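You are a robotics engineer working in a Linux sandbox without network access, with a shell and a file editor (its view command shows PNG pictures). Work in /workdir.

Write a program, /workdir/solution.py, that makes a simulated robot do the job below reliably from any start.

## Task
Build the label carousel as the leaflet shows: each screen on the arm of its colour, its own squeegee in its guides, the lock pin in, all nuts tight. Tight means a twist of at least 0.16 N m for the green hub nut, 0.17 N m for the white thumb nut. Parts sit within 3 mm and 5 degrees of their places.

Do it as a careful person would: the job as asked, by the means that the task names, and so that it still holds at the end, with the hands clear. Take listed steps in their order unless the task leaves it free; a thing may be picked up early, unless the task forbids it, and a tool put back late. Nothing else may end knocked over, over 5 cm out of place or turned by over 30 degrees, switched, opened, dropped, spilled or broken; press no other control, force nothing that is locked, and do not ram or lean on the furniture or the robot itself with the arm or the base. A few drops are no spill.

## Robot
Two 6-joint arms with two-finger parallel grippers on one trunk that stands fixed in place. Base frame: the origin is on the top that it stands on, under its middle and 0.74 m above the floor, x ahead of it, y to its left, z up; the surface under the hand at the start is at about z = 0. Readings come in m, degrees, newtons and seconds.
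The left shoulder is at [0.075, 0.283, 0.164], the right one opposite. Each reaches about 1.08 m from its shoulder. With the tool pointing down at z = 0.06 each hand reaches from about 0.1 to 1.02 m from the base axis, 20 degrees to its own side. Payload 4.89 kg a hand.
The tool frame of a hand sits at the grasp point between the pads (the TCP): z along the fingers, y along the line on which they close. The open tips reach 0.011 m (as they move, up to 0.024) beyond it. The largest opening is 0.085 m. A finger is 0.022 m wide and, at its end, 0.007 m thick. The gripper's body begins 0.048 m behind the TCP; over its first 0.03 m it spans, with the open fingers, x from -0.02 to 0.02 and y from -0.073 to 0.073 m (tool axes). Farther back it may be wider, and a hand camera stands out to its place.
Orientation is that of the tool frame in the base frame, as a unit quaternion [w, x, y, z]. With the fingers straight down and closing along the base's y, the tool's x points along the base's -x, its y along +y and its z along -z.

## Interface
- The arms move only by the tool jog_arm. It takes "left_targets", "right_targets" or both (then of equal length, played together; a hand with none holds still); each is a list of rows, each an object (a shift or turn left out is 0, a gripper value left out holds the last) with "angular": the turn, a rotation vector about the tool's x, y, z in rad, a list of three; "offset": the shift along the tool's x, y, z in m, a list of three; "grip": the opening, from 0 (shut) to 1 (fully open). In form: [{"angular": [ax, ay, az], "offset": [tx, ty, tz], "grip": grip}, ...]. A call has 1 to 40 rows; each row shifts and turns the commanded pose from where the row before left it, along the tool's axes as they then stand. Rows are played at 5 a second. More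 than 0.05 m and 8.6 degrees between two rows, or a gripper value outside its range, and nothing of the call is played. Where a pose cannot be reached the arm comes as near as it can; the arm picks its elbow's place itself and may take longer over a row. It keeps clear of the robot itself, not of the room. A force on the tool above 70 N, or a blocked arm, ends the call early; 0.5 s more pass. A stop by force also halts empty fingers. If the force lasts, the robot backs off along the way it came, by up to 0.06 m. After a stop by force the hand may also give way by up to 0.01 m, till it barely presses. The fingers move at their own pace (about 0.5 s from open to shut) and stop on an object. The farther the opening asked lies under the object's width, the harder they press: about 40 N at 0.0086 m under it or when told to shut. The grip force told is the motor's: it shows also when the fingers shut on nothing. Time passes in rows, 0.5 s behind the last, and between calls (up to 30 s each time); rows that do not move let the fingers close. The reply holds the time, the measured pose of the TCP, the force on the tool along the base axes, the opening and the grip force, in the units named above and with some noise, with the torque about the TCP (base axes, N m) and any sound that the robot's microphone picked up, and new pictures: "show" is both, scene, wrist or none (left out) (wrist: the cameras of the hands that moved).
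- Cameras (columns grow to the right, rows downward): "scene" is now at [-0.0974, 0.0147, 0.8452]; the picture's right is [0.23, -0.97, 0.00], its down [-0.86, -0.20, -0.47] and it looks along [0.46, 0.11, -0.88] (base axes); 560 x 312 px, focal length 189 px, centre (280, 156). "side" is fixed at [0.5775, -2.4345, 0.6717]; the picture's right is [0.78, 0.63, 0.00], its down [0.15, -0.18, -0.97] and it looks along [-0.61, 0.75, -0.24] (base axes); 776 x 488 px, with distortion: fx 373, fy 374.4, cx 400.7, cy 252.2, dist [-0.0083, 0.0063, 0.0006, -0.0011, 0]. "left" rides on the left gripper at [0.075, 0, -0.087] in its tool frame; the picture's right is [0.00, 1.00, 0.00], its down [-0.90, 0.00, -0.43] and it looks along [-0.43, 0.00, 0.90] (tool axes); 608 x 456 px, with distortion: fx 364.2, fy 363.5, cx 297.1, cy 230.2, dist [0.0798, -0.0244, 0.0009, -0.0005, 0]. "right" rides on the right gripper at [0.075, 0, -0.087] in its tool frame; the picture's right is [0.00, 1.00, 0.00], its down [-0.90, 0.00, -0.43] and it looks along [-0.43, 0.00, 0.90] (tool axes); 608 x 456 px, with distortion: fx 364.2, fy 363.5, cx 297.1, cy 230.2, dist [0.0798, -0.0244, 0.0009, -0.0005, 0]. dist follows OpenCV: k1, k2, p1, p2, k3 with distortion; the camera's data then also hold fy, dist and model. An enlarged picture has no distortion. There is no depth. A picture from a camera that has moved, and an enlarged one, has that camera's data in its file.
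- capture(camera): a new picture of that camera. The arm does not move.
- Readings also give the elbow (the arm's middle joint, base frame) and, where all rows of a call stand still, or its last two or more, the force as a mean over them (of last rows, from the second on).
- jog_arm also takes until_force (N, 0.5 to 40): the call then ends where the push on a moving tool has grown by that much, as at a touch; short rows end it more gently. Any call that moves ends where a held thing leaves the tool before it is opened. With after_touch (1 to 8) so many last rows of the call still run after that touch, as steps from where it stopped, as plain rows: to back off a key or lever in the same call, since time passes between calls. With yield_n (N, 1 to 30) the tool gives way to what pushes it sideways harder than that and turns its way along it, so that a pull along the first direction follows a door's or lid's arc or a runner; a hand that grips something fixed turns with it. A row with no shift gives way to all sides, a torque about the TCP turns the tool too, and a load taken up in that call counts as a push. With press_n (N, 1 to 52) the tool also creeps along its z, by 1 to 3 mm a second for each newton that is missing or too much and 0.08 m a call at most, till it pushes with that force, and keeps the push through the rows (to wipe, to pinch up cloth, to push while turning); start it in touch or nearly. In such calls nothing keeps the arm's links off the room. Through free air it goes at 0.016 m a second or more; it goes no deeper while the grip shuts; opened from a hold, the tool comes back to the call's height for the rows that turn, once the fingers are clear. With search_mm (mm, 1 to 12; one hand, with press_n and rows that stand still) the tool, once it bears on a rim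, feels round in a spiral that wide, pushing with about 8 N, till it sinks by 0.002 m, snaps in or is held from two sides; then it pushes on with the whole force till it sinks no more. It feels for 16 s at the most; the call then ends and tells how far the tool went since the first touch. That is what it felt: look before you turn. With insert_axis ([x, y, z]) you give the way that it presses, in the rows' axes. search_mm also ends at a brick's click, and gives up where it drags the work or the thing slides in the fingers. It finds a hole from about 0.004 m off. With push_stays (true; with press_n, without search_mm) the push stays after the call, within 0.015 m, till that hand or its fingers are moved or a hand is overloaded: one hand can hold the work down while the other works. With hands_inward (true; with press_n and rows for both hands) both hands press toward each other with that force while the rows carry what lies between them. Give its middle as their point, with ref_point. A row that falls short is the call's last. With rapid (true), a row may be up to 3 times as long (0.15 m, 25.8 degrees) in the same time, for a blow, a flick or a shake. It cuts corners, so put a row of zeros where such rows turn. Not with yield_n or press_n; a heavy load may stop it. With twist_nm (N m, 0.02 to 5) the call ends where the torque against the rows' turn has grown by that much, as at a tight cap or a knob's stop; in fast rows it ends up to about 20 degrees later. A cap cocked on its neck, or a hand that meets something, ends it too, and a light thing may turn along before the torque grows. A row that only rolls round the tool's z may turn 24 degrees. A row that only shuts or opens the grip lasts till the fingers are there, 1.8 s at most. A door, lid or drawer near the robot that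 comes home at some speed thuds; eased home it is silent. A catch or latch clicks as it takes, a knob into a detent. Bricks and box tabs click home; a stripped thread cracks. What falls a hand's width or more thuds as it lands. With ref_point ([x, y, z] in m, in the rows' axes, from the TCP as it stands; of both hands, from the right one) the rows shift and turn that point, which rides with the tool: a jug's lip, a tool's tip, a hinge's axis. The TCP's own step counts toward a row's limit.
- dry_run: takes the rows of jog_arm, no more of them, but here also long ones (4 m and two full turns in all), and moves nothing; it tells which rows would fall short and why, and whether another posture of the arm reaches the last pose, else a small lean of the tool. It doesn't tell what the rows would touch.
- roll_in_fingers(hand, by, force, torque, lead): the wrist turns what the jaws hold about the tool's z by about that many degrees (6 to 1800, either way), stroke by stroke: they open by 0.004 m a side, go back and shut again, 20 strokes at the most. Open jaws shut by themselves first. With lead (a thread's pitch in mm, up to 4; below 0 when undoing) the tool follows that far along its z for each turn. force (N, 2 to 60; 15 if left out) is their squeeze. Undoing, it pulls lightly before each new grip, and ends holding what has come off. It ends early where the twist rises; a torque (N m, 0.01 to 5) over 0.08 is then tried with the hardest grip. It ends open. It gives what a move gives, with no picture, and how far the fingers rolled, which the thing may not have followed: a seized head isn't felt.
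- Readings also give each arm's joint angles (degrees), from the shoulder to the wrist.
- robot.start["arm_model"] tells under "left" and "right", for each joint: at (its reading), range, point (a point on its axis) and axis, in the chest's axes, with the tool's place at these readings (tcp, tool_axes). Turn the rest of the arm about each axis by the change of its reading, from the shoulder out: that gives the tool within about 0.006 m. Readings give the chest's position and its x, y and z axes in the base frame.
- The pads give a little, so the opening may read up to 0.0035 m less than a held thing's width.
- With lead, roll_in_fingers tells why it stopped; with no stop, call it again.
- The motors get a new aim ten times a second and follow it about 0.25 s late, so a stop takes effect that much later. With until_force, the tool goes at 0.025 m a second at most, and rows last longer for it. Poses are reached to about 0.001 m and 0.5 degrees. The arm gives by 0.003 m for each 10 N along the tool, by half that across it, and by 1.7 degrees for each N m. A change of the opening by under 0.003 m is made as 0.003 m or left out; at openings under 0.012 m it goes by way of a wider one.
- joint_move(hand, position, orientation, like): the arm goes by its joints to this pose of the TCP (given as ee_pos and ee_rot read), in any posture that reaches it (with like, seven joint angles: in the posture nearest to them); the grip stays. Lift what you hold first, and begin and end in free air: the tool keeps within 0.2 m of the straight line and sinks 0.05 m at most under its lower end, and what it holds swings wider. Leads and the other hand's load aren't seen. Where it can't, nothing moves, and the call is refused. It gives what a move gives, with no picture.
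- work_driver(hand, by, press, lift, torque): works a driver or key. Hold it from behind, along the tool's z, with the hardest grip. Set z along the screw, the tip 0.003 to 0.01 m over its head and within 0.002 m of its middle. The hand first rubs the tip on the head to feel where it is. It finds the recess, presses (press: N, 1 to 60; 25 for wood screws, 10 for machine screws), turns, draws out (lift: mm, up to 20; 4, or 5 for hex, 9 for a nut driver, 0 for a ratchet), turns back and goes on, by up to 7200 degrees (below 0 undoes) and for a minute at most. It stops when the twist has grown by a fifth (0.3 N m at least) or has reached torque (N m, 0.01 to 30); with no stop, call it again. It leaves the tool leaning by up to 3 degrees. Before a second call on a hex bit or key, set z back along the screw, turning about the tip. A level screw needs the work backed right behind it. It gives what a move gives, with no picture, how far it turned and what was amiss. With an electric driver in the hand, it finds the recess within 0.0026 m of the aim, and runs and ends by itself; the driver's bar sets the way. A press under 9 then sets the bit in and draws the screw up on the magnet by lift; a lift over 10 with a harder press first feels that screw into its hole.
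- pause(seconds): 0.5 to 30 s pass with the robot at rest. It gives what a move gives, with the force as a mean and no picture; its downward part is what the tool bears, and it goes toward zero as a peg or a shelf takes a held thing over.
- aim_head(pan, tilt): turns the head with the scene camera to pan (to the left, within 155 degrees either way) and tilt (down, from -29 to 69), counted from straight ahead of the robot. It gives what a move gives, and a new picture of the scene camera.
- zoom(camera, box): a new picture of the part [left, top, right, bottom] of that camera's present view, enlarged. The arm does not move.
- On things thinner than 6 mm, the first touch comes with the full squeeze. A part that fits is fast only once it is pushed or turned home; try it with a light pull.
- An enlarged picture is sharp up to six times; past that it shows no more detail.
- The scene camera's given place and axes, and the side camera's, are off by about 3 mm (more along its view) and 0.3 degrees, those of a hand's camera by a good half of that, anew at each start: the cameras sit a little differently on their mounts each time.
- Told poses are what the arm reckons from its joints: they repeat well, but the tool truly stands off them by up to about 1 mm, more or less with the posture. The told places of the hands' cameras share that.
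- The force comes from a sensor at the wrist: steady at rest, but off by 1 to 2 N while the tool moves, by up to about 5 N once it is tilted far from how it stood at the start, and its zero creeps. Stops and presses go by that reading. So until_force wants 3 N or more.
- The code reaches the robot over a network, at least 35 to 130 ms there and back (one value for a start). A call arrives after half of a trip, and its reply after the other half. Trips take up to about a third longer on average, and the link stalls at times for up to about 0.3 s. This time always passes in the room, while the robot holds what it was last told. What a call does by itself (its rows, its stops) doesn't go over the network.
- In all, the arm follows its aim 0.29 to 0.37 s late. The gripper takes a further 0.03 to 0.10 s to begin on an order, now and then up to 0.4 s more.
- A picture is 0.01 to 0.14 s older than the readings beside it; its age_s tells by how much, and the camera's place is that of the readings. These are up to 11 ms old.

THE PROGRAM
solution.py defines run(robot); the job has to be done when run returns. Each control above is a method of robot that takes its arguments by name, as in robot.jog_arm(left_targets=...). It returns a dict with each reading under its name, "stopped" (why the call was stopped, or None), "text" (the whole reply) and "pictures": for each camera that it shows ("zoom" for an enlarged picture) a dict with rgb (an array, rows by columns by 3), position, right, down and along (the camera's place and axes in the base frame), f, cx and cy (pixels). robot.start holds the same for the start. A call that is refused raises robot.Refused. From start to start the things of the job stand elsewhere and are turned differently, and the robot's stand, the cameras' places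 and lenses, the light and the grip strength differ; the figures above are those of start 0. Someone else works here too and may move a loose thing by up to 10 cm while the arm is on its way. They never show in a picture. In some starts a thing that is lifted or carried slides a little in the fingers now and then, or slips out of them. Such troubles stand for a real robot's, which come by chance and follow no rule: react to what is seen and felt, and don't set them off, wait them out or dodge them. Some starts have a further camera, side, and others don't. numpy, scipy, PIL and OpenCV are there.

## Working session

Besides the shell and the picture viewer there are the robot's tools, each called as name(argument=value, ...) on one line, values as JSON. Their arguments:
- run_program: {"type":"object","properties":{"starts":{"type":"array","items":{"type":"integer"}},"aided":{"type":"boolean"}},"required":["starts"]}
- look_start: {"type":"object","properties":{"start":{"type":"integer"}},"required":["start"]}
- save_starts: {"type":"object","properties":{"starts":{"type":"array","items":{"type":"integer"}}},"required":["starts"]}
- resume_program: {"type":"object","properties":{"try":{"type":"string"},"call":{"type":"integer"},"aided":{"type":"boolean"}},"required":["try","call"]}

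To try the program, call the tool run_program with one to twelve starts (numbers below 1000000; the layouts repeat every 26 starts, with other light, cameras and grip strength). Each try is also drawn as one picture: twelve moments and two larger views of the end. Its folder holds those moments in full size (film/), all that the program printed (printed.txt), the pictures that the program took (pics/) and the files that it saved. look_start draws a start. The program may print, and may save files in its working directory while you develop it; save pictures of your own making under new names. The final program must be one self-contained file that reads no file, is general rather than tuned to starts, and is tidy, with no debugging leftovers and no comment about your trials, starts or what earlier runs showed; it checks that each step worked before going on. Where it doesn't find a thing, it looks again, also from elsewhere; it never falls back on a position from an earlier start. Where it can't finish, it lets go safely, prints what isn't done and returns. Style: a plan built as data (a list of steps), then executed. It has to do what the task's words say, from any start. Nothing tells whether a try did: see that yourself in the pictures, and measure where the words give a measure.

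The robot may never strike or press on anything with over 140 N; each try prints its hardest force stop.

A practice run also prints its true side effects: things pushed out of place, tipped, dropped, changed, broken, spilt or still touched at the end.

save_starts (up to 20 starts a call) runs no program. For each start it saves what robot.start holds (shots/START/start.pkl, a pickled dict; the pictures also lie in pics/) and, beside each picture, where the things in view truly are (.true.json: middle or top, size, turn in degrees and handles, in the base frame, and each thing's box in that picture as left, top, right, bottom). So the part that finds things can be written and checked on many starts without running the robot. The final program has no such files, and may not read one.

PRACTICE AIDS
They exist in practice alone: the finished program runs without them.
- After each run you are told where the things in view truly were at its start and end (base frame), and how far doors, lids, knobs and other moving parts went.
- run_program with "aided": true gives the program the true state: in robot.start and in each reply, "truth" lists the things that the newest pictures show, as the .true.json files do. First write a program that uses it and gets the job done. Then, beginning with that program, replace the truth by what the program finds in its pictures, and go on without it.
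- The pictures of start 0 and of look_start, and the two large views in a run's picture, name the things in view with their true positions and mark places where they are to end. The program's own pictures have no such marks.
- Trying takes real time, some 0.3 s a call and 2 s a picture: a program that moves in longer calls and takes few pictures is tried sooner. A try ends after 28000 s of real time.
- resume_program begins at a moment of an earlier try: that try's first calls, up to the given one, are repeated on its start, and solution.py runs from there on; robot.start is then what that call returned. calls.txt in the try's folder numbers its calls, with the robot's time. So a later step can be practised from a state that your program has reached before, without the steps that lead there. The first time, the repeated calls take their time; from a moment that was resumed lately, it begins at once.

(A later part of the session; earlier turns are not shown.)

```bash
cd /workdir && cat src/50_scene.py src/60_ways.py
```

```text
# ---------------------------------------------------------------- the work place: moving in it, searching it

BERTH = 10 * MM
LEANING = np.array([10 * MM, 10 * MM, MM, 0.2 * DEG, 0.2 * DEG, 1.5 * DEG])  # how far the leaflet's page may be off
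PARKING = {"left": np.array([80, -3, 24, 21, 90, 0]) * DEG, "right": np.array([-20, -5, 80, 75, 90, -20]) * DEG}


@dataclass(eq=False)
class Part:
    name: str
    pose: np.ndarray
    rest: Rest = None  # how it lies, while it is loose
    step: tuple = None  # the step that has put it on the carousel

    @property
    def shape(self):
        return KINDS[self.name].shape

    @property
    def middle(self):
        return apply(self.pose, self.shape.middle)

    @property
    def outline(self):
        """Points round the part, with some room to spare."""
        return apply(self.pose, self.shape.corners + 8 * MM * np.sign(self.shape.corners - self.shape.middle))


def aimed(point, distance, heading, lean):
    """The tool's pose in which its camera looks at a point."""
    tool = flat(0, 0, heading) @ POINTING_DOWN @ turn("y", lean)
    return shift(*point - apply(tool @ CAMERA, distance * UP)) @ tool


def around(point, radius):
    """The corners of a flat box round a point."""
    return point + radius * np.array(list(itertools.product((-1, 1), (-1, 1), (-0.3, 0.3))))


def distances(things, points):
    """How far each point is from the nearest of some (shape, pose) things."""
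    return np.min([shape.distance(apply(inverse(pose), points)) for shape, pose in things], axis=0)


def overlap(one, another):
    """Whether two parts would be in each other."""
    return any((distances([(a.shape, a.pose)], apply(b.pose, b.shape.centres)) < 2 * MM).any()
               for a, b in ((one, another), (another, one)))


def convincing(view, shape, found, others=()):
    """Whether a fit shows that the thing is really there."""
    least = 0.68 if shape.radius < 0.06 else 0.55  # chance agrees more easily with a small outline
    return found.score > least and found.count > 25 and colour_error(view, shape, found.pose, others) < 1.7


def page_contrast(view, pose):
    """How much lighter the picture is inside the page's near side than outside it."""
    inside, outside = (apply(pose, [[(x, PAGE.low[1] + y, 0) for x in np.arange(0.01, 0.12, 0.005) for y in offsets]])
                       for offsets in ((0.005, 0.01, 0.015), (-0.005, -0.015, -0.025)))
    return np.subtract(*(np.median(view.sample(view.tone, view.project(strip)[0])) for strip in (inside, outside)))


class Scene:
    """What is known of the work place, and the two arms in it."""

    def __init__(self, robot, wanted):
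        self.arms = [Arm(robot, "right"), Arm(robot, "left")]
        self.wanted, self.parts, self.room = wanted, [], None
        self.leaflets = [LEAFLET_STAND @ shift(-0.01, y) for y in (-0.08, 0.08)]  # until it has been seen
        self.clutter = CLUTTER, np.eye(4)
        self.last_seen = None  # where the part that went missing last was
        self.unseen = Counter()  # the parts that the last search did not turn up

    # ---- getting about

    def surroundings(self):
        """The large things, whose places are known only roughly."""
        large = [(shape, np.eye(4)) for shape in ROBOT_FRAME]
        if self.room is not None:
            large += [(WALLS, self.room)] + [(LEAFLET, self.room @ at) for at in (*self.leaflets, OTHER_LEAFLET)]
        return large

    def fixtures(self):
        return [] if self.room is None else [(shape, self.room) for shape in FIXTURES]

    def things(self, *without):
        """The fixtures and the parts that are in no hand."""
        without += tuple(arm.load for arm in self.arms)
        return self.fixtures() + [(part.shape, part.pose) for part in self.parts if part not in without]

    def other(self, arm):
        return self.arms[1 - self.arms.index(arm)]

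    def space(self, arm, obstacles, opening=None):
        """The arm's space as things stand or, given an opening, with an empty hand and the other arm parked."""
        other = self.other(arm)
        links, tools = other.chain.forward(other.joints if opening is None else PARKING[other.side])
        ends = np.concatenate([links[0], apply(tools[0], [[[0, 0, -0.13], [0, 0, -0.04]]])])
        hand = hand_balls(arm.opening if opening is None else opening)
        if arm.load and opening is None:
            hand = np.vstack([hand, load_balls(arm.load.shape, arm.load_pose)])
        return Space(arm.chain, hand, self.surroundings() + obstacles, (ends, np.r_[LINK_RADII, 0.11]))

    @staticmethod
    def parked(arm):
        return np.abs(arm.joints - PARKING[arm.side]).max() < 5 * DEG

    def park(self, arm):
        if not self.parked(arm):
            self._travel(arm, arm.chain.forward(PARKING[arm.side])[1][0])

    def use(self, arm):
        """Get the other arm out of this one's way."""
        if self.room is not None:
            self.park(self.other(arm))

    def travel(self, arm, goal):
        self.use(arm)
        self._travel(arm, goal)

    def spread(self, arm, opening):
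        """Open or shut an empty hand, after getting it to where there is room for that."""
        self.use(arm)
        if opening > arm.opening + 3 * MM:
            near = self.space(arm, self.things() + [(TABLE, np.eye(4))])
            arm.glide(self._clear_of(arm.pose, near, self.space(arm, self.things() + [self.clutter], opening)))
        arm.grip(opening)

    def _travel(self, arm, goal):
        """Rise clear of things, cross to above the goal and come down to it."""
        near, far = (self.space(arm, self.things() + [floor]) for floor in ((TABLE, np.eye(4)), self.clutter))
        for _ in range(6):
            risen, above = (self._clear_of(pose, near, far) for pose in (arm.pose, goal))
            postures = far.path(*arm.chain.solve([risen, above]), BERTH)
            if postures is None:
                break
            poses = line(arm.pose, risen) + [risen] + arm.sweep(postures) + line(above, goal, STRIDE / 2)
            if arm.accepts(poses):
                return arm.reach(poses)
        raise Trouble(f"the {arm.side} arm finds no free way")

    @staticmethod
    def _clear_of(pose, near, far):
        """The nearest pose, straight from the given one, that keeps a berth from everything."""
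        ways = [UP, -pose[:3, 2]] + [unit(np.array([x, y, z])) for z in (2, 0.5, -0.5)
                                     for x, y in itertools.product((-1, 0, 1), repeat=2) if x or y]
        least = max(-PLENTY, min(0.0, near.clearance(near.chain.solve(pose))[0]) - 0.5 * MM)
        for distance in np.arange(0, 0.2, 0.012):
            ends = np.array([shift(*distance * way) @ pose for way in ways])
            ends = ends[far.clearance(far.chain.solve(ends), BERTH) > 0]
            clear = near.clear_lines(pose, ends, int(distance / (8 * MM)) + 1, least)
            if clear.any():
                return ends[clear.argmax()]
        raise Trouble("there is no room for the hand")

    # ---- getting to know the room and the cameras

    def find_room(self):
        """Find the squeegee rack, which tells where the bench's walls and fixtures are."""
        arm = self.arms[0]
        for x, y, heading in ((0.45, 0.0, 0), (0.45, 0.1, -70), (0.4, -0.1, 70), (0.35, 0.05, 0), (0.5, -0.1, 0)):
            self.travel(arm, flat(x, y, heading * DEG, 0.42) @ POINTING_DOWN @ turn("y", 15 * DEG))
            view = arm.look()
            for frame in candidates(view, RACK.shape, RACK.rests[0], np.array([0.2, -0.4]), np.array([0.8, 0.5]), 8):
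                found = fit([view], RACK.shape, frame, 3 * MM)
                if found.score > 0.6 and colour_error(view, RACK.shape, found.pose) < 1.3:
                    self.room = flat(*found.pose[:2, 3], yaw_of(found.pose))
                    return
        raise Trouble("the squeegee rack is not to be seen")

    def calibrate(self, arm):
        """Measure how the camera sits on the hand, by turning the hand over the rack."""
        space, views = self.space(arm, self.things(), FULL_OPENING), []
        self.use(arm)
        for y, z, heading in ((0, 0.26, -90), (0, 0.17, 0), (0.06, 0.26, 0), (0, 0.26, 90), (0, 0.17, 180),
                              (0, 0.17, -90), (0, 0.17, 90)):
            pose = self.room @ flat(0, y, heading * DEG, z) @ POINTING_DOWN
            if len(views) < 5 and space.clearance(arm.chain.solve(pose), BERTH)[0] > 0:
                self.travel(arm, pose)
                views.append(arm.look(apply(self.room, RACK.shape.corners)))
        guesses = np.array([(0, 0), (1, 1), (1, -1), (-1, 1), (-1, -1)]) * 2.5 * MM
        mount, found = max((calibrate(views, RACK.shape, self.room, guess) for guess in guesses),
                           key=lambda result: result[1].score)
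        if len(views) < 3 or found.score < 0.6:
            raise Trouble(f"the {arm.side} camera cannot be checked on the rack")
        arm.mount = mount
        if not self.parts:
            self.room = flat(*found.pose[:2, 3], yaw_of(found.pose))
            self.parts = [Part(f"{solid.colour} squeegee", self.room @ shift(solid.centre[0], 0, 6 * MM),
                               KINDS[f"{solid.colour} squeegee"].rests[0]) for solid in RACK.shape.solids]

    def overlook(self, poses, points=None):
        """Views from those of the poses that an arm can get to."""
        for pose in poses:
            for arm in sorted(self.arms, key=self.parked)[:1 if any(arm.load for arm in self.arms) else 2]:
                if self.space(arm, self.things() + [self.clutter]).clearance(arm.chain.solve(pose), BERTH)[0] > 0:
                    self.travel(arm, pose)
                    yield arm.look(points)
                    break

    def find_leaflet(self):
        """The leaflet stands loose: measure where, by the near corner of its pale page."""
        stands = [self.room @ LEAFLET_STAND @ shift(y=y) for y in np.arange(-0.1, 0.101, 0.0125)]
        for view in self.overlook(self.room @ flat(-0.03, y, heading * DEG, 0.42) @ POINTING_DOWN @ turn("y", 15 * DEG)
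                                  for y, heading in ((0.07, 0), (0.0, 0), (0.14, 0), (0.07, 60), (0.07, -60))):
            fits = [fit([view], PAGE, stand @ PAGE_SLOPE, 12 * MM, LEANING, stand) for stand in stands]
            found = max(fits, key=lambda found: found.count * page_contrast(view, found.pose))
            if found.score > 0.6 and found.count > 80 and page_contrast(view, found.pose) > 0.05:
                self.leaflets = [inverse(self.room) @ found.pose @ inverse(PAGE_SLOPE)]
                return

    # ---- finding the parts

    def missing(self):
        return self.wanted - Counter(part.name for part in self.parts)

    def forget(self, part, why):
        """Give up what was known of a part, so that it is searched for again."""
        self.parts.remove(part)
        self.last_seen = part.middle * [1, 1, 0]
        raise Trouble(f"the {part.name} {why}")

    def bench(self, spacing, area=BENCH):
        """Points all over the bench where a part could lie."""
        x, y = (np.arange(low + spacing / 2, high, spacing) for low, high in area)
        points = apply(self.room, list(itertools.product(x, y, [8 * MM])))
        return points[distances(self.surroundings(), points) > 0]

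    def lookouts(self, cells, distance):
        """Poses from which a camera overlooks the bench, each with its arm and the cells that it sees."""
        poses = np.array([aimed(point, distance, heading * DEG, lean * DEG) for point in self.bench(0.14)
                          for heading in range(-135, 181, 45) for lean in (24, 4)])
        screens = self.surroundings() + [(part.shape, part.pose) for part in self.parts if part.step]
        for arm in self.arms:
            space = self.space(arm, self.things() + [self.clutter], FULL_OPENING)
            postures = arm.chain.solve(poses)
            free = space.clearance(postures, BERTH) > 15 * MM
            for links, pose in zip(arm.chain.forward(postures[free])[0], poses[free]):
                camera = pose @ CAMERA
                local = apply(inverse(camera), cells)
                across, down = np.abs(local[:, 0]) / local[:, 2], local[:, 1] / local[:, 2]
                seen = (across < 0.68) & (down > -0.5) & ((down < 0.06) | ((across < 0.2) & (down < 0.45)))
                for shape, at in screens:
                    seen[seen] = ~shape.hides(apply(inverse(at), camera[:3, 3]), apply(inverse(at), cells[seen]))
                sights = cells[seen] + np.linspace(0.2, 0.8, 6)[:, None, None] * (camera[:3, 3] - cells[seen])
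                gaps = segment_distances(sights, np.concatenate([links[:4], space.other_arm[0]])[None])
                seen[seen] = gaps.min((0, 1)) > 0.075
                yield arm, pose, seen

    def at_hand(self, step):
        return [part for part in self.parts if part.name == step.part and (not part.step or part.step is step)]

    def search(self, step):
        """Look over the bench for the missing parts, from other places each time round; the step needs its own."""
        if self.at_hand(step) and not self.missing() - self.unseen:
            return
        for distance in (0.44, 0.3, 0.37):
            if not self.missing():
                break
            cells = self.bench(0.03)
            interest = np.ones(len(cells))
            if self.last_seen is not None:
                interest = 0.02 + np.exp(-(norm(cells - self.last_seen) / 0.12) ** 2)
            arms, poses, seen = zip(*self.lookouts(cells, distance))
            busy = np.array([not self.parked(arm) for arm in arms])
            while self.missing() and (np.array(seen) @ interest).any():
                best = int(np.argmax(np.array(seen) @ interest * np.where(busy, 1, 0.5)))
                arm, busy = arms[best], np.array([arm is arms[best] for arm in arms])
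                interest[seen[best]] = 0
                try:
                    self.travel(arm, poses[best])
                except Trouble:
                    continue
                if arm.opening < FULL_OPENING - 5 * MM:
                    arm.grip(FULL_OPENING)
                self.inspect(arm, arm.look(), apply(self.room, [[*corner, 0] for corner in zip(*BENCH)])[:, :2])
        self.unseen = self.missing()
        if not self.at_hand(step):
            raise Trouble(f"the {step.part} is not to be seen")

    def inspect(self, arm, view, area):
        """Look for the missing parts in a picture, and enlarge what looks like one to be sure."""
        guesses, solid = [], self.surroundings() + self.fixtures()[2:]
        for name in self.missing():
            shape = KINDS[name].shape
            for rest in KINDS[name].rests:
                for pose in candidates(view, shape, rest, *area, 14):
                    guess = Part(name, pose, rest)
                    if distances(solid, guess.middle) > -10 * MM and colour_error(view, shape, guess.pose) < 2.2:
                        found = fit([view], shape, guess.pose, 3 * MM)
                        guess.pose, error = found.pose, colour_error(view, shape, found.pose)
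                        if found.score > 0.45 and error < 1.8:
                            guesses.append((found.score - 0.2 * error, guess))
        for _, guess in sorted(guesses, key=lambda guess: -guess[0]):
            clashes = [part for part in self.parts if overlap(guess, part)]
            if guess.name in self.missing() and all(
                    not part.step and part.shape.radius < 0.7 * guess.shape.radius for part in clashes):
                close = arm.look(guess.outline)
                others = self.things(*clashes) + [(shape, np.eye(4)) for shape in ROBOT_FRAME]
                found = best_fit([close], guess.shape, guess.pose, others=others)
                if convincing(close, guess.shape, found, others):
                    guess.pose = found.pose
                    self.parts = [part for part in self.parts if part not in clashes] + [guess]


# ---------------------------------------------------------------- choosing how to take and set down a part

ABOVE = 0.07  # the hand comes straight down on a part from this height, and leaves the same way
GAP = 4 * MM  # between an opened finger and the part

# The tool's pose in the part's frame, the width, the dislike, and whether the hand comes along its fingers.
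Grasp = namedtuple("Grasp", "tool width cost slant", defaults=(0.0, False))
Way = namedtuple("Way", "cost arm part grasp start goal")  # start and goal are poses of the part


def turns(symmetry):
    """The turns about z that leave a thing looking the same."""
    count = symmetry or 24
    return [turn("z", 2 * np.pi * k / count) for k in range(count)]


def grasps(shape, rest):
    """The ways to put the pads on a resting part.  They close level, and the hand may lean across that."""
    for grip in rest.grips:
        width = grip.width * MM
        headings = [grip.heading, grip.heading + 180] if rest.symmetry == 1 else [grip.heading]
        for heading, lean in itertools.product(headings, sorted({*grip.leans, *(-lean for lean in grip.leans)})):
            side = 11 * MM if lean >= 0 else -11 * MM  # the lower corner of the tips
            corner = flat(grip.x * MM, grip.y * MM, heading * DEG, grip.floor * MM) @ shift(side * (1 - abs(lean) / 45))
            tool = (inverse(rest.pose) @ corner @ POINTING_DOWN @ turn("y", lean * DEG)
                    @ shift(side, 0, -tip_reach(width)))
            balls = hand_balls(width + 2 * GAP)
            if (shape.distance(apply(tool, balls[:, :3])) > balls[:, 3] + balls[:, 4]).all():
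                yield Grasp(tool, width, grip.cost)


def alike(pose, rest):
    """The poses in which a resting part looks as it does in the given one."""
    return [pose @ inverse(rest.pose) @ spin @ rest.pose for spin in turns(rest.symmetry)]


def backed(tool, distance, slant):
    """The tool drawn back from a pose: straight up or, at a slant, along its fingers."""
    return tool @ shift(z=-distance) if slant else raised(tool, distance)


def cheapest(ways):
    return min(ways, key=lambda way: way.cost, default=None)


class Planner(Scene):
    """Chooses the arm and the grasp for a part, and a place to lay it down in between."""

    def costs(self, arm, tools, opening, obstacles, slant):
        """How awkward it is to come down to each tool pose; infinite where the hand cannot."""
        costs = np.full(len(tools), np.inf)
        tops = backed(tools, ABOVE, slant)
        free = self.space(arm, obstacles + [(TABLE, np.eye(4))], opening).clear_lines(tools, tops, 4)
        if free.any():
            postures, space = arm.chain.solve(tools[free]), self.space(arm, [], opening)
            room = np.minimum(space.clearance(postures), space.clearance(arm.chain.solve(tops[free])))
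            margin = arm.chain.margin(postures)
            lean = np.arccos(np.clip(-tools[free, 2, 2], -1, 1))
            costs[free] = (np.clip(1 - room / 0.03, 0, 1) ** 2 + 0.5 * np.clip(1 - margin / (25 * DEG), 0, 1) ** 2
                           + (lean / (50 * DEG)) ** 2 + 0.03 * postures[:, 5] ** 2)
        return costs

    def table(self, arm, options, poses, obstacles, slant=False):
        """Costs for each grasp (rows) of a part at each pose (columns)."""
        costs = np.full((len(options), len(poses)), np.inf)
        for width in {grasp.width for grasp in options}:
            rows = [row for row, grasp in enumerate(options) if grasp.width == width]
            tools = np.array([pose @ options[row].tool for row in rows for pose in poses])
            costs[rows] = self.costs(arm, tools, width + 2 * GAP, obstacles, slant).reshape(len(rows), -1)
        return costs

    def usable(self, options, poses, obstacles, slant=False):
        """Each arm and grasp that works at one of the poses, with its cost and the best of those poses."""
        return [(costs.min() + grasp.cost, arm, grasp._replace(slant=slant), poses[costs.argmin()])
                for arm in self.arms for grasp, costs in zip(options, self.table(arm, options, poses, obstacles, slant))
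                if np.isfinite(costs.min())]

    def takings(self, part, obstacles):
        """The ways to take a part from where it lies among obstacles; the plainest kind that there is."""
        options, poses = list(grasps(part.shape, part.rest)), alike(part.pose, part.rest)
        lifted = load_balls(part.shape, part.pose)[:, :3] + np.arange(0.03, ABOVE + 0.01, 0.01)[:, None, None] * UP
        rises = distances(obstacles, lifted).min() > MM
        usual = [grasp for grasp in options if grasp.cost < SPARE]
        leaning = [grasp for grasp in options if (part.pose @ grasp.tool)[2, 2] > -0.9]
        return (rises and (self.usable(usual, poses, obstacles) or self.usable(options, poses, obstacles))
                or self.usable(leaning, poses, obstacles, slant=True))

    def onward(self, begun, poses, obstacles):
        """The costs (rows) of going on with each usable arm and grasp to each pose (columns)."""
        costs = np.full((len(begun), len(poses)), np.inf)
        for arm in self.arms:
            rows = [row for row, entry in enumerate(begun) if entry[1] is arm]
            costs[rows] = self.table(arm, [begun[row][2] for row in rows], poses, obstacles)
        return costs + np.array([entry[0] for entry in begun]).reshape(-1, 1)

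    def direct(self, part, goals, suits):
        """The best way to take a part and bring it to one of the goals, with a grasp that suits."""
        begun = [entry for entry in self.takings(part, self.things(part)) if suits(entry[2])]
        return cheapest(Way(costs.min() + 0.2 * self.parked(arm), arm, part, grasp, start, goals[costs.argmin()])
                        for (_, arm, grasp, start), costs in zip(begun, self.onward(begun, goals, self.things(part)))
                        if np.isfinite(costs.min()))

    def spots(self, shape, rest, obstacles):
        """Places on the mat, the roomiest first, each with the poses in which a part lies free there."""
        heights = np.array([[0, 0, 0], [0, 0, 0.03], [0, 0, 0.06]])[:, None]
        obstacles, points = obstacles + self.surroundings(), self.bench(0.04, MAT)
        room = np.minimum(distances(obstacles, points + heights).min(0), shape.radius + 0.05)
        centred = shift(*-apply(rest.pose, shape.middle) * [1, 1, 0]) @ rest.pose
        outline = load_balls(shape, centred)[:, :3]
        for x, y, _ in points[np.argsort(0.1 * norm(points[:, :2] - [0.35, 0.05]) - room)]:
            frames = [flat(x, y) @ spin for spin in turns(0 if rest.symmetry else 1)[::2]]
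            poses = [frame @ centred for frame in frames
                     if distances(obstacles, apply(frame, outline) + heights).min() > 15 * MM]
            if poses:
                yield poses

    def detour(self, part, goals, suits, ghosts):
        """The best way to lay a part down clear of the ghosts, where it can be taken to one of the goals."""
        now, ways = self.things(part), []
        begun = sorted(self.takings(part, now), key=lambda entry: entry[0])[:12]
        options = [grasp for grasp in grasps(part.shape, part.rest) if suits(grasp)]
        ending = self.usable(options, goals, now)
        for count, poses in enumerate(self.spots(part.shape, part.rest, now + ghosts) if begun and ending else []):
            spun = [same for pose in poses for same in alike(pose, part.rest)[::1 if part.rest.symmetry else 2]]
            onward = self.onward(ending, spun, now + ghosts).min(0).reshape(len(poses), -1).min(1)
            costs = self.onward(begun, spun, now) + np.repeat(onward, len(spun) // len(poses))
            row, column = np.unravel_index(costs.argmin(), costs.shape)
            if np.isfinite(costs[row, column]):
                ways.append(Way(costs[row, column], begun[row][1], part, *begun[row][2:], spun[column]))
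            if len(ways) >= 5 or count >= 60:
                break
        return cheapest(ways)
```

```bash
cd /workdir && cat src/65_carry.py src/90_plan.py dev/log.py dev/r1.py dev/x.py dev/build.py
```

```text
# ---------------------------------------------------------------- taking parts up and laying them down

# How far a part may be from where it is thought to be, along and about x, y and z.
IN_HAND = np.array([2 * MM, 0.3 * MM, 1 * MM, 0.4 * DEG, 2 * DEG, 1 * DEG])
SLID = np.array([6 * MM, 0.5 * MM, 6 * MM, 1 * DEG, 10 * DEG, 5 * DEG])
TALL = 50 * MM  # a part that rests this high stands only in its rack


class Carrier(Planner):
    """Moves parts about the bench."""

    def outlook(self, arm, pose, part, focus):
        """A pose near the given one from which the camera sees much of a part, most of all round the focus."""
        back = -unit(pose[:3, 0] * [1, 1, 0])
        poses = [shift(*along * back + across * pose[:3, 1] + up * UP) @ pose for along, across, up in (
            (0, 0, 0), (0.04, 0, 0.01), (0.08, 0, 0.02), (0.12, 0, 0.03), (0.04, 0.07, 0.02), (0.04, -0.07, 0.02),
            (-0.04, 0, 0.03), (0, 0.11, 0.03), (0, -0.11, 0.03))]
        free = self.space(arm, self.things()).clear_lines(pose, poses, 6)
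        merits = []
        for other in poses:
            view = arm.foresee(other)
            rows = part.shape.edges(apply(inverse(part.pose), view.eye))
            points = apply(part.pose, rows[:, :3])
            near = rows[:, 6] / (1 + (norm(points - focus) / 0.04) ** 2)
            merits.append(near @ view.sees(points, self.things(part)) / (1 + norm(other[:3, 3] - pose[:3, 3]) / 0.25))
        return poses[int(np.argmax(np.where(free, merits, -1)))]

    def remeasure(self, arm, part):
        """Look closely at a loose part; tell how far it is from where it was thought to be."""
        view, others, before = arm.look(part.outline), self.things(part), part.outline
        found = best_fit([view], part.shape, part.pose, others=others)
        if not convincing(view, part.shape, found, others):
            self.forget(part, "is not where it was")
        part.pose = found.pose
        return norm(part.outline - before).max()

    def seize(self, way):
        """Look at a part from close by, come down on it and shut the fingers."""
        arm, part, grasp = way.arm, way.part, way.grasp
        part.pose = way.start
        self.spread(arm, grasp.width + 2 * GAP)
        above = backed(part.pose @ grasp.tool, ABOVE, grasp.slant)
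        self.travel(arm, self.outlook(arm, above, part, apply(part.pose @ grasp.tool, 15 * MM * UP)))
        if self.remeasure(arm, part) > 8 * MM:
            raise Trouble(f"the {part.name} has moved")
        tool = part.pose @ grasp.tool
        arm.reach(line(arm.pose, above) + line(above, backed(tool, 30 * MM, grasp.slant)))
        if arm.feel(tool, 5 * MM, 6):
            arm.glide(above)
            self.forget_near(part)
            self.forget(part, "is not free to be taken")
        arm.settle(tool)
        arm.grip(grasp.width - 10 * MM)
        arm.load, arm.load_pose, arm.grasp, arm.offers = part, inverse(arm.pose) @ part.pose, grasp, 0
        self.check_hold(arm)

    def take(self, way):
        self.seize(way)
        way.arm.glide(backed(way.arm.pose, ABOVE, way.grasp.slant), 15 * MM)
        self.check_hold(way.arm)

    def forget_near(self, part):
        """Something is in the way: give up what was known of the part's neighbours on the bench."""
        self.parts = [other for other in self.parts if other is part or other.step or other.rest.level > TALL
                      or norm(other.middle - part.middle) > 0.2]

    def check_hold(self, arm):
        """Make sure that the fingers stand as wide as the load is."""
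        if not -4 * MM < arm.opening - arm.grasp.width < 2 * MM:
            part, arm.load = arm.load, None
            part.pose = arm.pose @ arm.load_pose
            if arm.opening > arm.grasp.width:
                arm.grip(arm.opening + 2 * GAP)
            self.forget(part, "is not in the fingers")

    def measure_load(self, arm, view):
        """Correct where the load is thought to be in the hand; tell whether the picture shows that."""
        part, pads = arm.load, arm.pose @ shift(z=15 * MM)
        found = fit([view], part.shape, arm.pose @ arm.load_pose, 2.5 * MM, IN_HAND, pads)
        if found.score < 0.85:
            wider = best_fit([view], part.shape, arm.pose @ arm.load_pose, SLID, pads)
            found = wider if wider.score > found.score + 0.08 else found
        self.note("held", found, arm, view)
        if found.score > 0.5:
            arm.load_pose = inverse(arm.pose) @ found.pose
        view.blockers.append((part.shape, arm.pose @ arm.load_pose))
        return found.score > 0.5

    def let_go(self, arm):
        arm.load.pose = arm.pose @ arm.load_pose
        arm.load = None
        arm.grip(arm.grasp.width + 2 * GAP)
        arm.glide(raised(arm.pose, ABOVE), 20 * MM)

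    def lay_down(self, arm, goal):
        """Set the load on the bench."""
        part = arm.load
        self.travel(arm, raised(goal @ inverse(arm.load_pose), 45 * MM))
        self.check_hold(arm)
        self.measure_load(arm, arm.look(apply(arm.pose @ arm.load_pose, part.shape.corners)))
        tool = goal @ inverse(arm.load_pose)
        arm.settle(raised(tool, 30 * MM))
        arm.feel(raised(tool, -3 * MM), 3 * MM, 5)
        self.let_go(arm)
        part.pose = goal
        self.remeasure(arm, part)

    def set_aside(self, part, goals, suits, ghosts):
        """Move a part to where it can be taken to its goal, and stays clear of the ghosts."""
        way = self.detour(part, goals, suits, ghosts)
        if way is None:
            self.forget(part, "cannot be reached")
        self.note("way", way)
        self.take(way)
        self.lay_down(way.arm, way.goal)

    def place_for(self, arm, poses, obstacles):
        """The pose, of those given, to which the arm can best bring its load; None if there is none."""
        costs = self.table(arm, [arm.grasp], poses, obstacles)[0]
        return poses[costs.argmin()] if np.isfinite(costs.min()) else None

    def empty_hands(self, ghosts):
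        """Lay down whatever is held: on a free spot or, a part that cannot stand there, back where it was."""
        for arm in self.arms:
            if arm.load:
                self.check_hold(arm)
                part, obstacles = arm.load, self.things() + ghosts
                goals = (self.place_for(arm, [same for pose in poses for same in alike(pose, part.rest)], obstacles)
                         for poses in self.spots(part.shape, part.rest, obstacles))
                goal = part.pose if part.rest.level > TALL else next((g for g in goals if g is not None), None)
                if goal is None:
                    raise Trouble(f"there is no place to lay the {part.name} down")
                self.lay_down(arm, goal)
# ---------------------------------------------------------------- the plan

# The skill, the part, the part that it goes on, its seat in the base's frame, how far above the seat
# it first meets something, how far above the seat it is let go, and a nut's pitch and twist.
Step = namedtuple("Step", "skill part host seat entry short thread", defaults=(None, None, np.eye(4), 0.0, 0.0, None))


def on_arm(colour, x, z):
    return turn("z", COLOURS.index(colour) * np.pi / 2) @ shift(x * MM, 0, z * MM)


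PLAN = [
    Step(Job.get_ready),
    Step(Job.set_up, "base"),
    Step(Job.slide_on, "bearing ring", "base", shift(z=46 * MM), 48.5 * MM),
    Step(Job.slide_on, "platen", "base", shift(128 * MM, 0, 46 * MM), 10 * MM),
    Step(Job.slide_on, "rotor", "base", shift(z=54 * MM), 40.5 * MM),
    Step(Job.slide_on, "collar", "rotor", shift(z=74 * MM), 20.5 * MM),
    Step(Job.lock, "lock pin", "rotor", shift(LOCK * MM, LOCK * MM, 62 * MM), 19 * MM, 6 * MM),
    Step(Job.screw_on, "hub nut", "rotor", shift(z=82.5 * MM), 12 * MM, thread=(1.25 * MM, 0.24)),
    *(Step(Job.slide_on, f"{colour} screen", "rotor", on_arm(colour, 0, 62), 26 * MM) for colour in COLOURS),
    *(Step(Job.screw_on, "thumb nut", f"{colour} screen", on_arm(colour, 60, 78), 10 * MM, thread=(MM, 0.25))
      for colour in COLOURS),
    *(Step(Job.slide_on, f"{colour} squeegee", f"{colour} screen", on_arm(colour, 160.5, 64), 26 * MM, MM)
      for colour in COLOURS),
]
LAST = Step(Job.withdraw)
TRIES = 8


def describe(step):
    words = [step.skill.__name__.replace("_", " "), step.part, step.host and f"({step.host})"]
    return " ".join(filter(None, words))


def run(robot):
    job = Job(robot, PLAN)
    undone = list(itertools.dropwhile(job.attempt, PLAN))
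    if not job.attempt(LAST):
        undone.append(LAST)
    print("Not done: " + "; ".join(map(describe, undone)) if undone else "The carousel is built.")
import pickle,time,traceback,builtins
np.set_printoptions(precision=2,suppress=True,linewidth=220)
def P(p): return '(%.1f %.1f %.1f yaw %.1f lean %.1f)'%(*(p[:3,3]*1000),yaw_of(p)/DEG,min(lean_of(p),np.pi-lean_of(p))/DEG)
def six(p): return untwist(p)*[1e3,1e3,1e3,57.3,57.3,57.3]
class Spy:
    """counts calls, keeps truth"""
    def __init__(s,robot): s._r=robot; s.start=robot.start; s.n=0; s.truth={}; s.Refused=robot.Refused; s.last=None; s.t=0
    def __getattr__(s,name):
        f=getattr(s._r,name)
        def g(**k):
            r=f(**k); s.n+=1; s.last=r; s.t=r.get('t',s.t)
            for t in r.get('truth',[]) or []:
                if 'centre' in t: s.truth[t['name']]=t
            if name!='zoom':
                x=' | '.join(l for l in r['text'].splitlines() if not l.startswith(('left_','right_','chest','t:','head','Played','played','left joints allow','right joints allow')))
                if r.get('stopped') and 'as much as was asked' in r['stopped']: x='touch'
                if x: log('     >',name,{a:b for a,b in k.items() if 'targets' not in a and 'axis' not in a},x[:400])
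            return r
        return g
SPY=[None]; LOOKS=[0]
def log(*a):
    with open('log.txt','a') as f: builtins.print('[%d t%.0f c%.0f]'%(SPY[0].n,SPY[0].t,time.process_time()),*a,file=f)
def print(*a): builtins.print('[%d]'%SPY[0].n,*a); log('PRINT',*a)
_look=Arm.look
def look(self,points=None):
    v=_look(self,points); v.n=SPY[0].n
    p=dict(SPY[0].last['pictures']['zoom']); p['rgb']=cv2.imencode('.jpg',p['rgb'][...,::-1],[1,97,cv2.IMWRITE_JPEG_SAMPLING_FACTOR,cv2.IMWRITE_JPEG_SAMPLING_FACTOR_444])[1]
    pickle.dump(dict(p=p,mount=self.mount,tool=self.pose,opening=self.opening,side=self.side,truth=SPY[0].last.get('truth'),load=self.load and (self.load.name,self.load_pose)),open('v%03d.pkl'%v.n,'wb'))
    return v
Arm.look=look
def overlay(name,view,shape,pose,others=()):
    im=np.ascontiguousarray(view.rgb[...,::-1]); m=match_edges(view,shape,pose,MM,others)
    if m:
        for Q,w in zip(view.project(m.points)[0],inliers(m,max(0.8*MM,2*m.pixel))):
            cv2.circle(im,tuple(int(round(c*16)) for c in Q),16,(0,255,0) if w>0.4 else (0,0,255),-1,cv2.LINE_AA,4)
    cv2.imwrite('o%03d_%s.jpg'%(view.n,name.replace(' ','_')),im)
def note(self,what,*a):
    if what=='way':
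        w=a[0]; log('WAY',w.part.name,w.arm.side,'cost %.2f'%w.cost,'pick',P(w.start@w.grasp.tool),'place',P(w.goal@w.grasp.tool))
    elif what=='held':
        f,arm,v=a; c=arm.pose@shift(z=0.015); log('  held score %.2f n %.0f'%(f.score,f.count),'change in tool',six(inverse(c)@f.pose@inverse(arm.pose@arm.load_pose)@c),'opening %.1f'%(arm.opening*1e3)); overlay('held',v,arm.load.shape,f.pose)
    elif what=='host':
        f,host,vs=a; log('  host',host.name,'score %.2f n %.0f'%(f.score,f.count),P(f.pose),'change',six(inverse(host.pose)@f.pose),len(vs),'views')
        for v in vs: overlay('host',v,host.shape,f.pose,self.things(host))
    elif what=='lower':
        arm,home=a; log('  lower off',(arm.pose[:3,3]-home[:3,3])*1e3,'F',arm.force,'M',arm.moment,'open %.1f'%(arm.opening*1e3))
    elif what=='placed':
        f,part,v,tg=a; log('  placed',part.name,'score %.2f n %.0f'%(f.score,f.count),P(f.pose),'target',P(tg)); overlay('placed',v,part.shape,f.pose,self.things(part))
    elif what=='home': pickle.dump((a[0],[(x.load and self.parts.index(x.load),x.load_pose,x.grasp) for x in self.arms]),open('home.pkl','wb')); save_state(self,'home')
    else: log(what,*a)
Job.note=note
_conv=convincing
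def convincing(view,shape,found,others=()):
    ok=_conv(view,shape,found,others); name=[k for k in KINDS if KINDS[k].shape is shape][0]
    log('  check',name,P(found.pose),'score %.2f n %.0f col %.2f'%(found.score,found.count,colour_error(view,shape,found.pose,others)),'OK' if ok else 'no')
    overlay(name,view,shape,found.pose,others); return ok
_cal=calibrate
def calibrate(views,shape,pose,g):
    m,f=_cal(views,shape,pose,g); log('mount',six(m),'rack',P(f.pose),'score %.2f'%f.score,len(views)); return m,f
def save_state(job,tag):
    pickle.dump(dict(room=job.room,parts=[(p.name,p.pose,p.rest and [r is p.rest for r in KINDS[p.name].rests].index(True),p.step and [s is p.step for s in PLAN].index(True)) for p in job.parts],mounts=[a.mount for a in job.arms],leaflets=job.leaflets,first=job.first_site),open('state_%s.pkl'%tag,'wb')); log('STATE',tag)
def load_state(job,f):
    s=pickle.load(open(f,'rb')); job.room=s['room']; job.leaflets=s.get('leaflets',[LEAFLET_STAND]); job.first_site=s.get('first')
    job.parts=[Part(n,p,None if r is None else KINDS[n].rests[r],None if k is None else PLAN[k]) for n,p,r,k in s['parts']]
    for a,m in zip(job.arms,s['mounts']): a.mount=m
def resumed(robot,start,state=None,call=0):
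    """job from a resumed moment"""
    s0=pickle.load(open('/workdir/shots/%d/start.pkl'%(start%26),'rb')); s=dict(robot.start)
    s['arm_model']=s0['arm_model']; s['pictures']=s0['pictures']; s.setdefault('chest position',s0['chest position'])
    robot=SPY[0]=Spy(robot); robot.start=s; robot.n=call
    if 'left_ee_pos' not in s: s.update({k:v for k,v in robot.pause(seconds=0.5).items() if k!='pictures'})
    job=Job(robot,PLAN)
    if state: load_state(job,'/workdir/runs/'+state)
    return robot,job
def show(arm,what=''): log(what,P(arm.pose),'open %.1f'%(arm.opening*1e3),'F',arm.force,'M',np.round(arm.moment,3).tolist(),'q6 %.0f'%(arm.joints[5]/DEG))
def steps(job,first,last=99):
    try:
        for i,step in enumerate(PLAN):
            if first<=i<=last:
                save_state(job,i)
                if not job.attempt(step): print('FAILED',i,step.part); break
        save_state(job,'end')
    except Exception: print(traceback.format_exc())
def holding(job,run):
    home,loads=pickle.load(open('/workdir/runs/%s/home.pkl'%run,'rb'))
    for a,(k,p,w) in zip(job.arms,loads):
        if k is not None: a.load,a.load_pose,a.grasp=job.parts[k],p,w; return a,home
def run(robot):
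    robot=SPY[0]=Spy(robot)
    job=Job(robot,PLAN); steps(job,0); job.attempt(LAST); log('END')
def run(robot):
    robot,job=resumed(robot,58,'019_start58/state_9.pkl',355)
    arm=job.arms[0]; out=[]; foot=np.array([0.06,0.42,0])
    for bearing,z,lean,yaw in itertools.product((-20,-65),(0.003,0.035,0.07,0.11),(0,20,-20),range(0,360,45)):
        d=np.array([np.cos(bearing*DEG),np.sin(bearing*DEG),0])
        poses=[shift(*foot+d*r+z*UP)@turn('z',yaw*DEG)@POINTING_DOWN@turn('y',lean*DEG)@shift(z=-tip_reach(0.032)) for r in np.linspace(0.22,0.09,34)]
        q=arm.chain.solve(poses)
        if not np.isfinite(q).all() or arm.chain.margin(q).min()<0: continue
        lead=list(arm.chain.forward(np.linspace(arm.joints,arm.chain.solve(raised(poses[0],0.05))[0],7)[1:])[1])
        try: t=robot._r.dry_run(right_targets=arm.rows(lead+poses))['text']
        except robot.Refused as e: t='refused '+str(e)
        out.append((bearing,z,lean,yaw,q,t))
    pickle.dump((out,arm.opening),open('probe.pkl','wb')); print(len(out))
import glob,sys
src=''.join(open(f).read() for f in sorted(glob.glob('/workdir/src/*.py')))
for f in sys.argv[1:]: src+='\n\n'+open('/workdir/dev/'+f).read()
open('/workdir/solution.py','w').write(src); compile(src,'s','exec'); print(src.count('\n'),'lines')
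```

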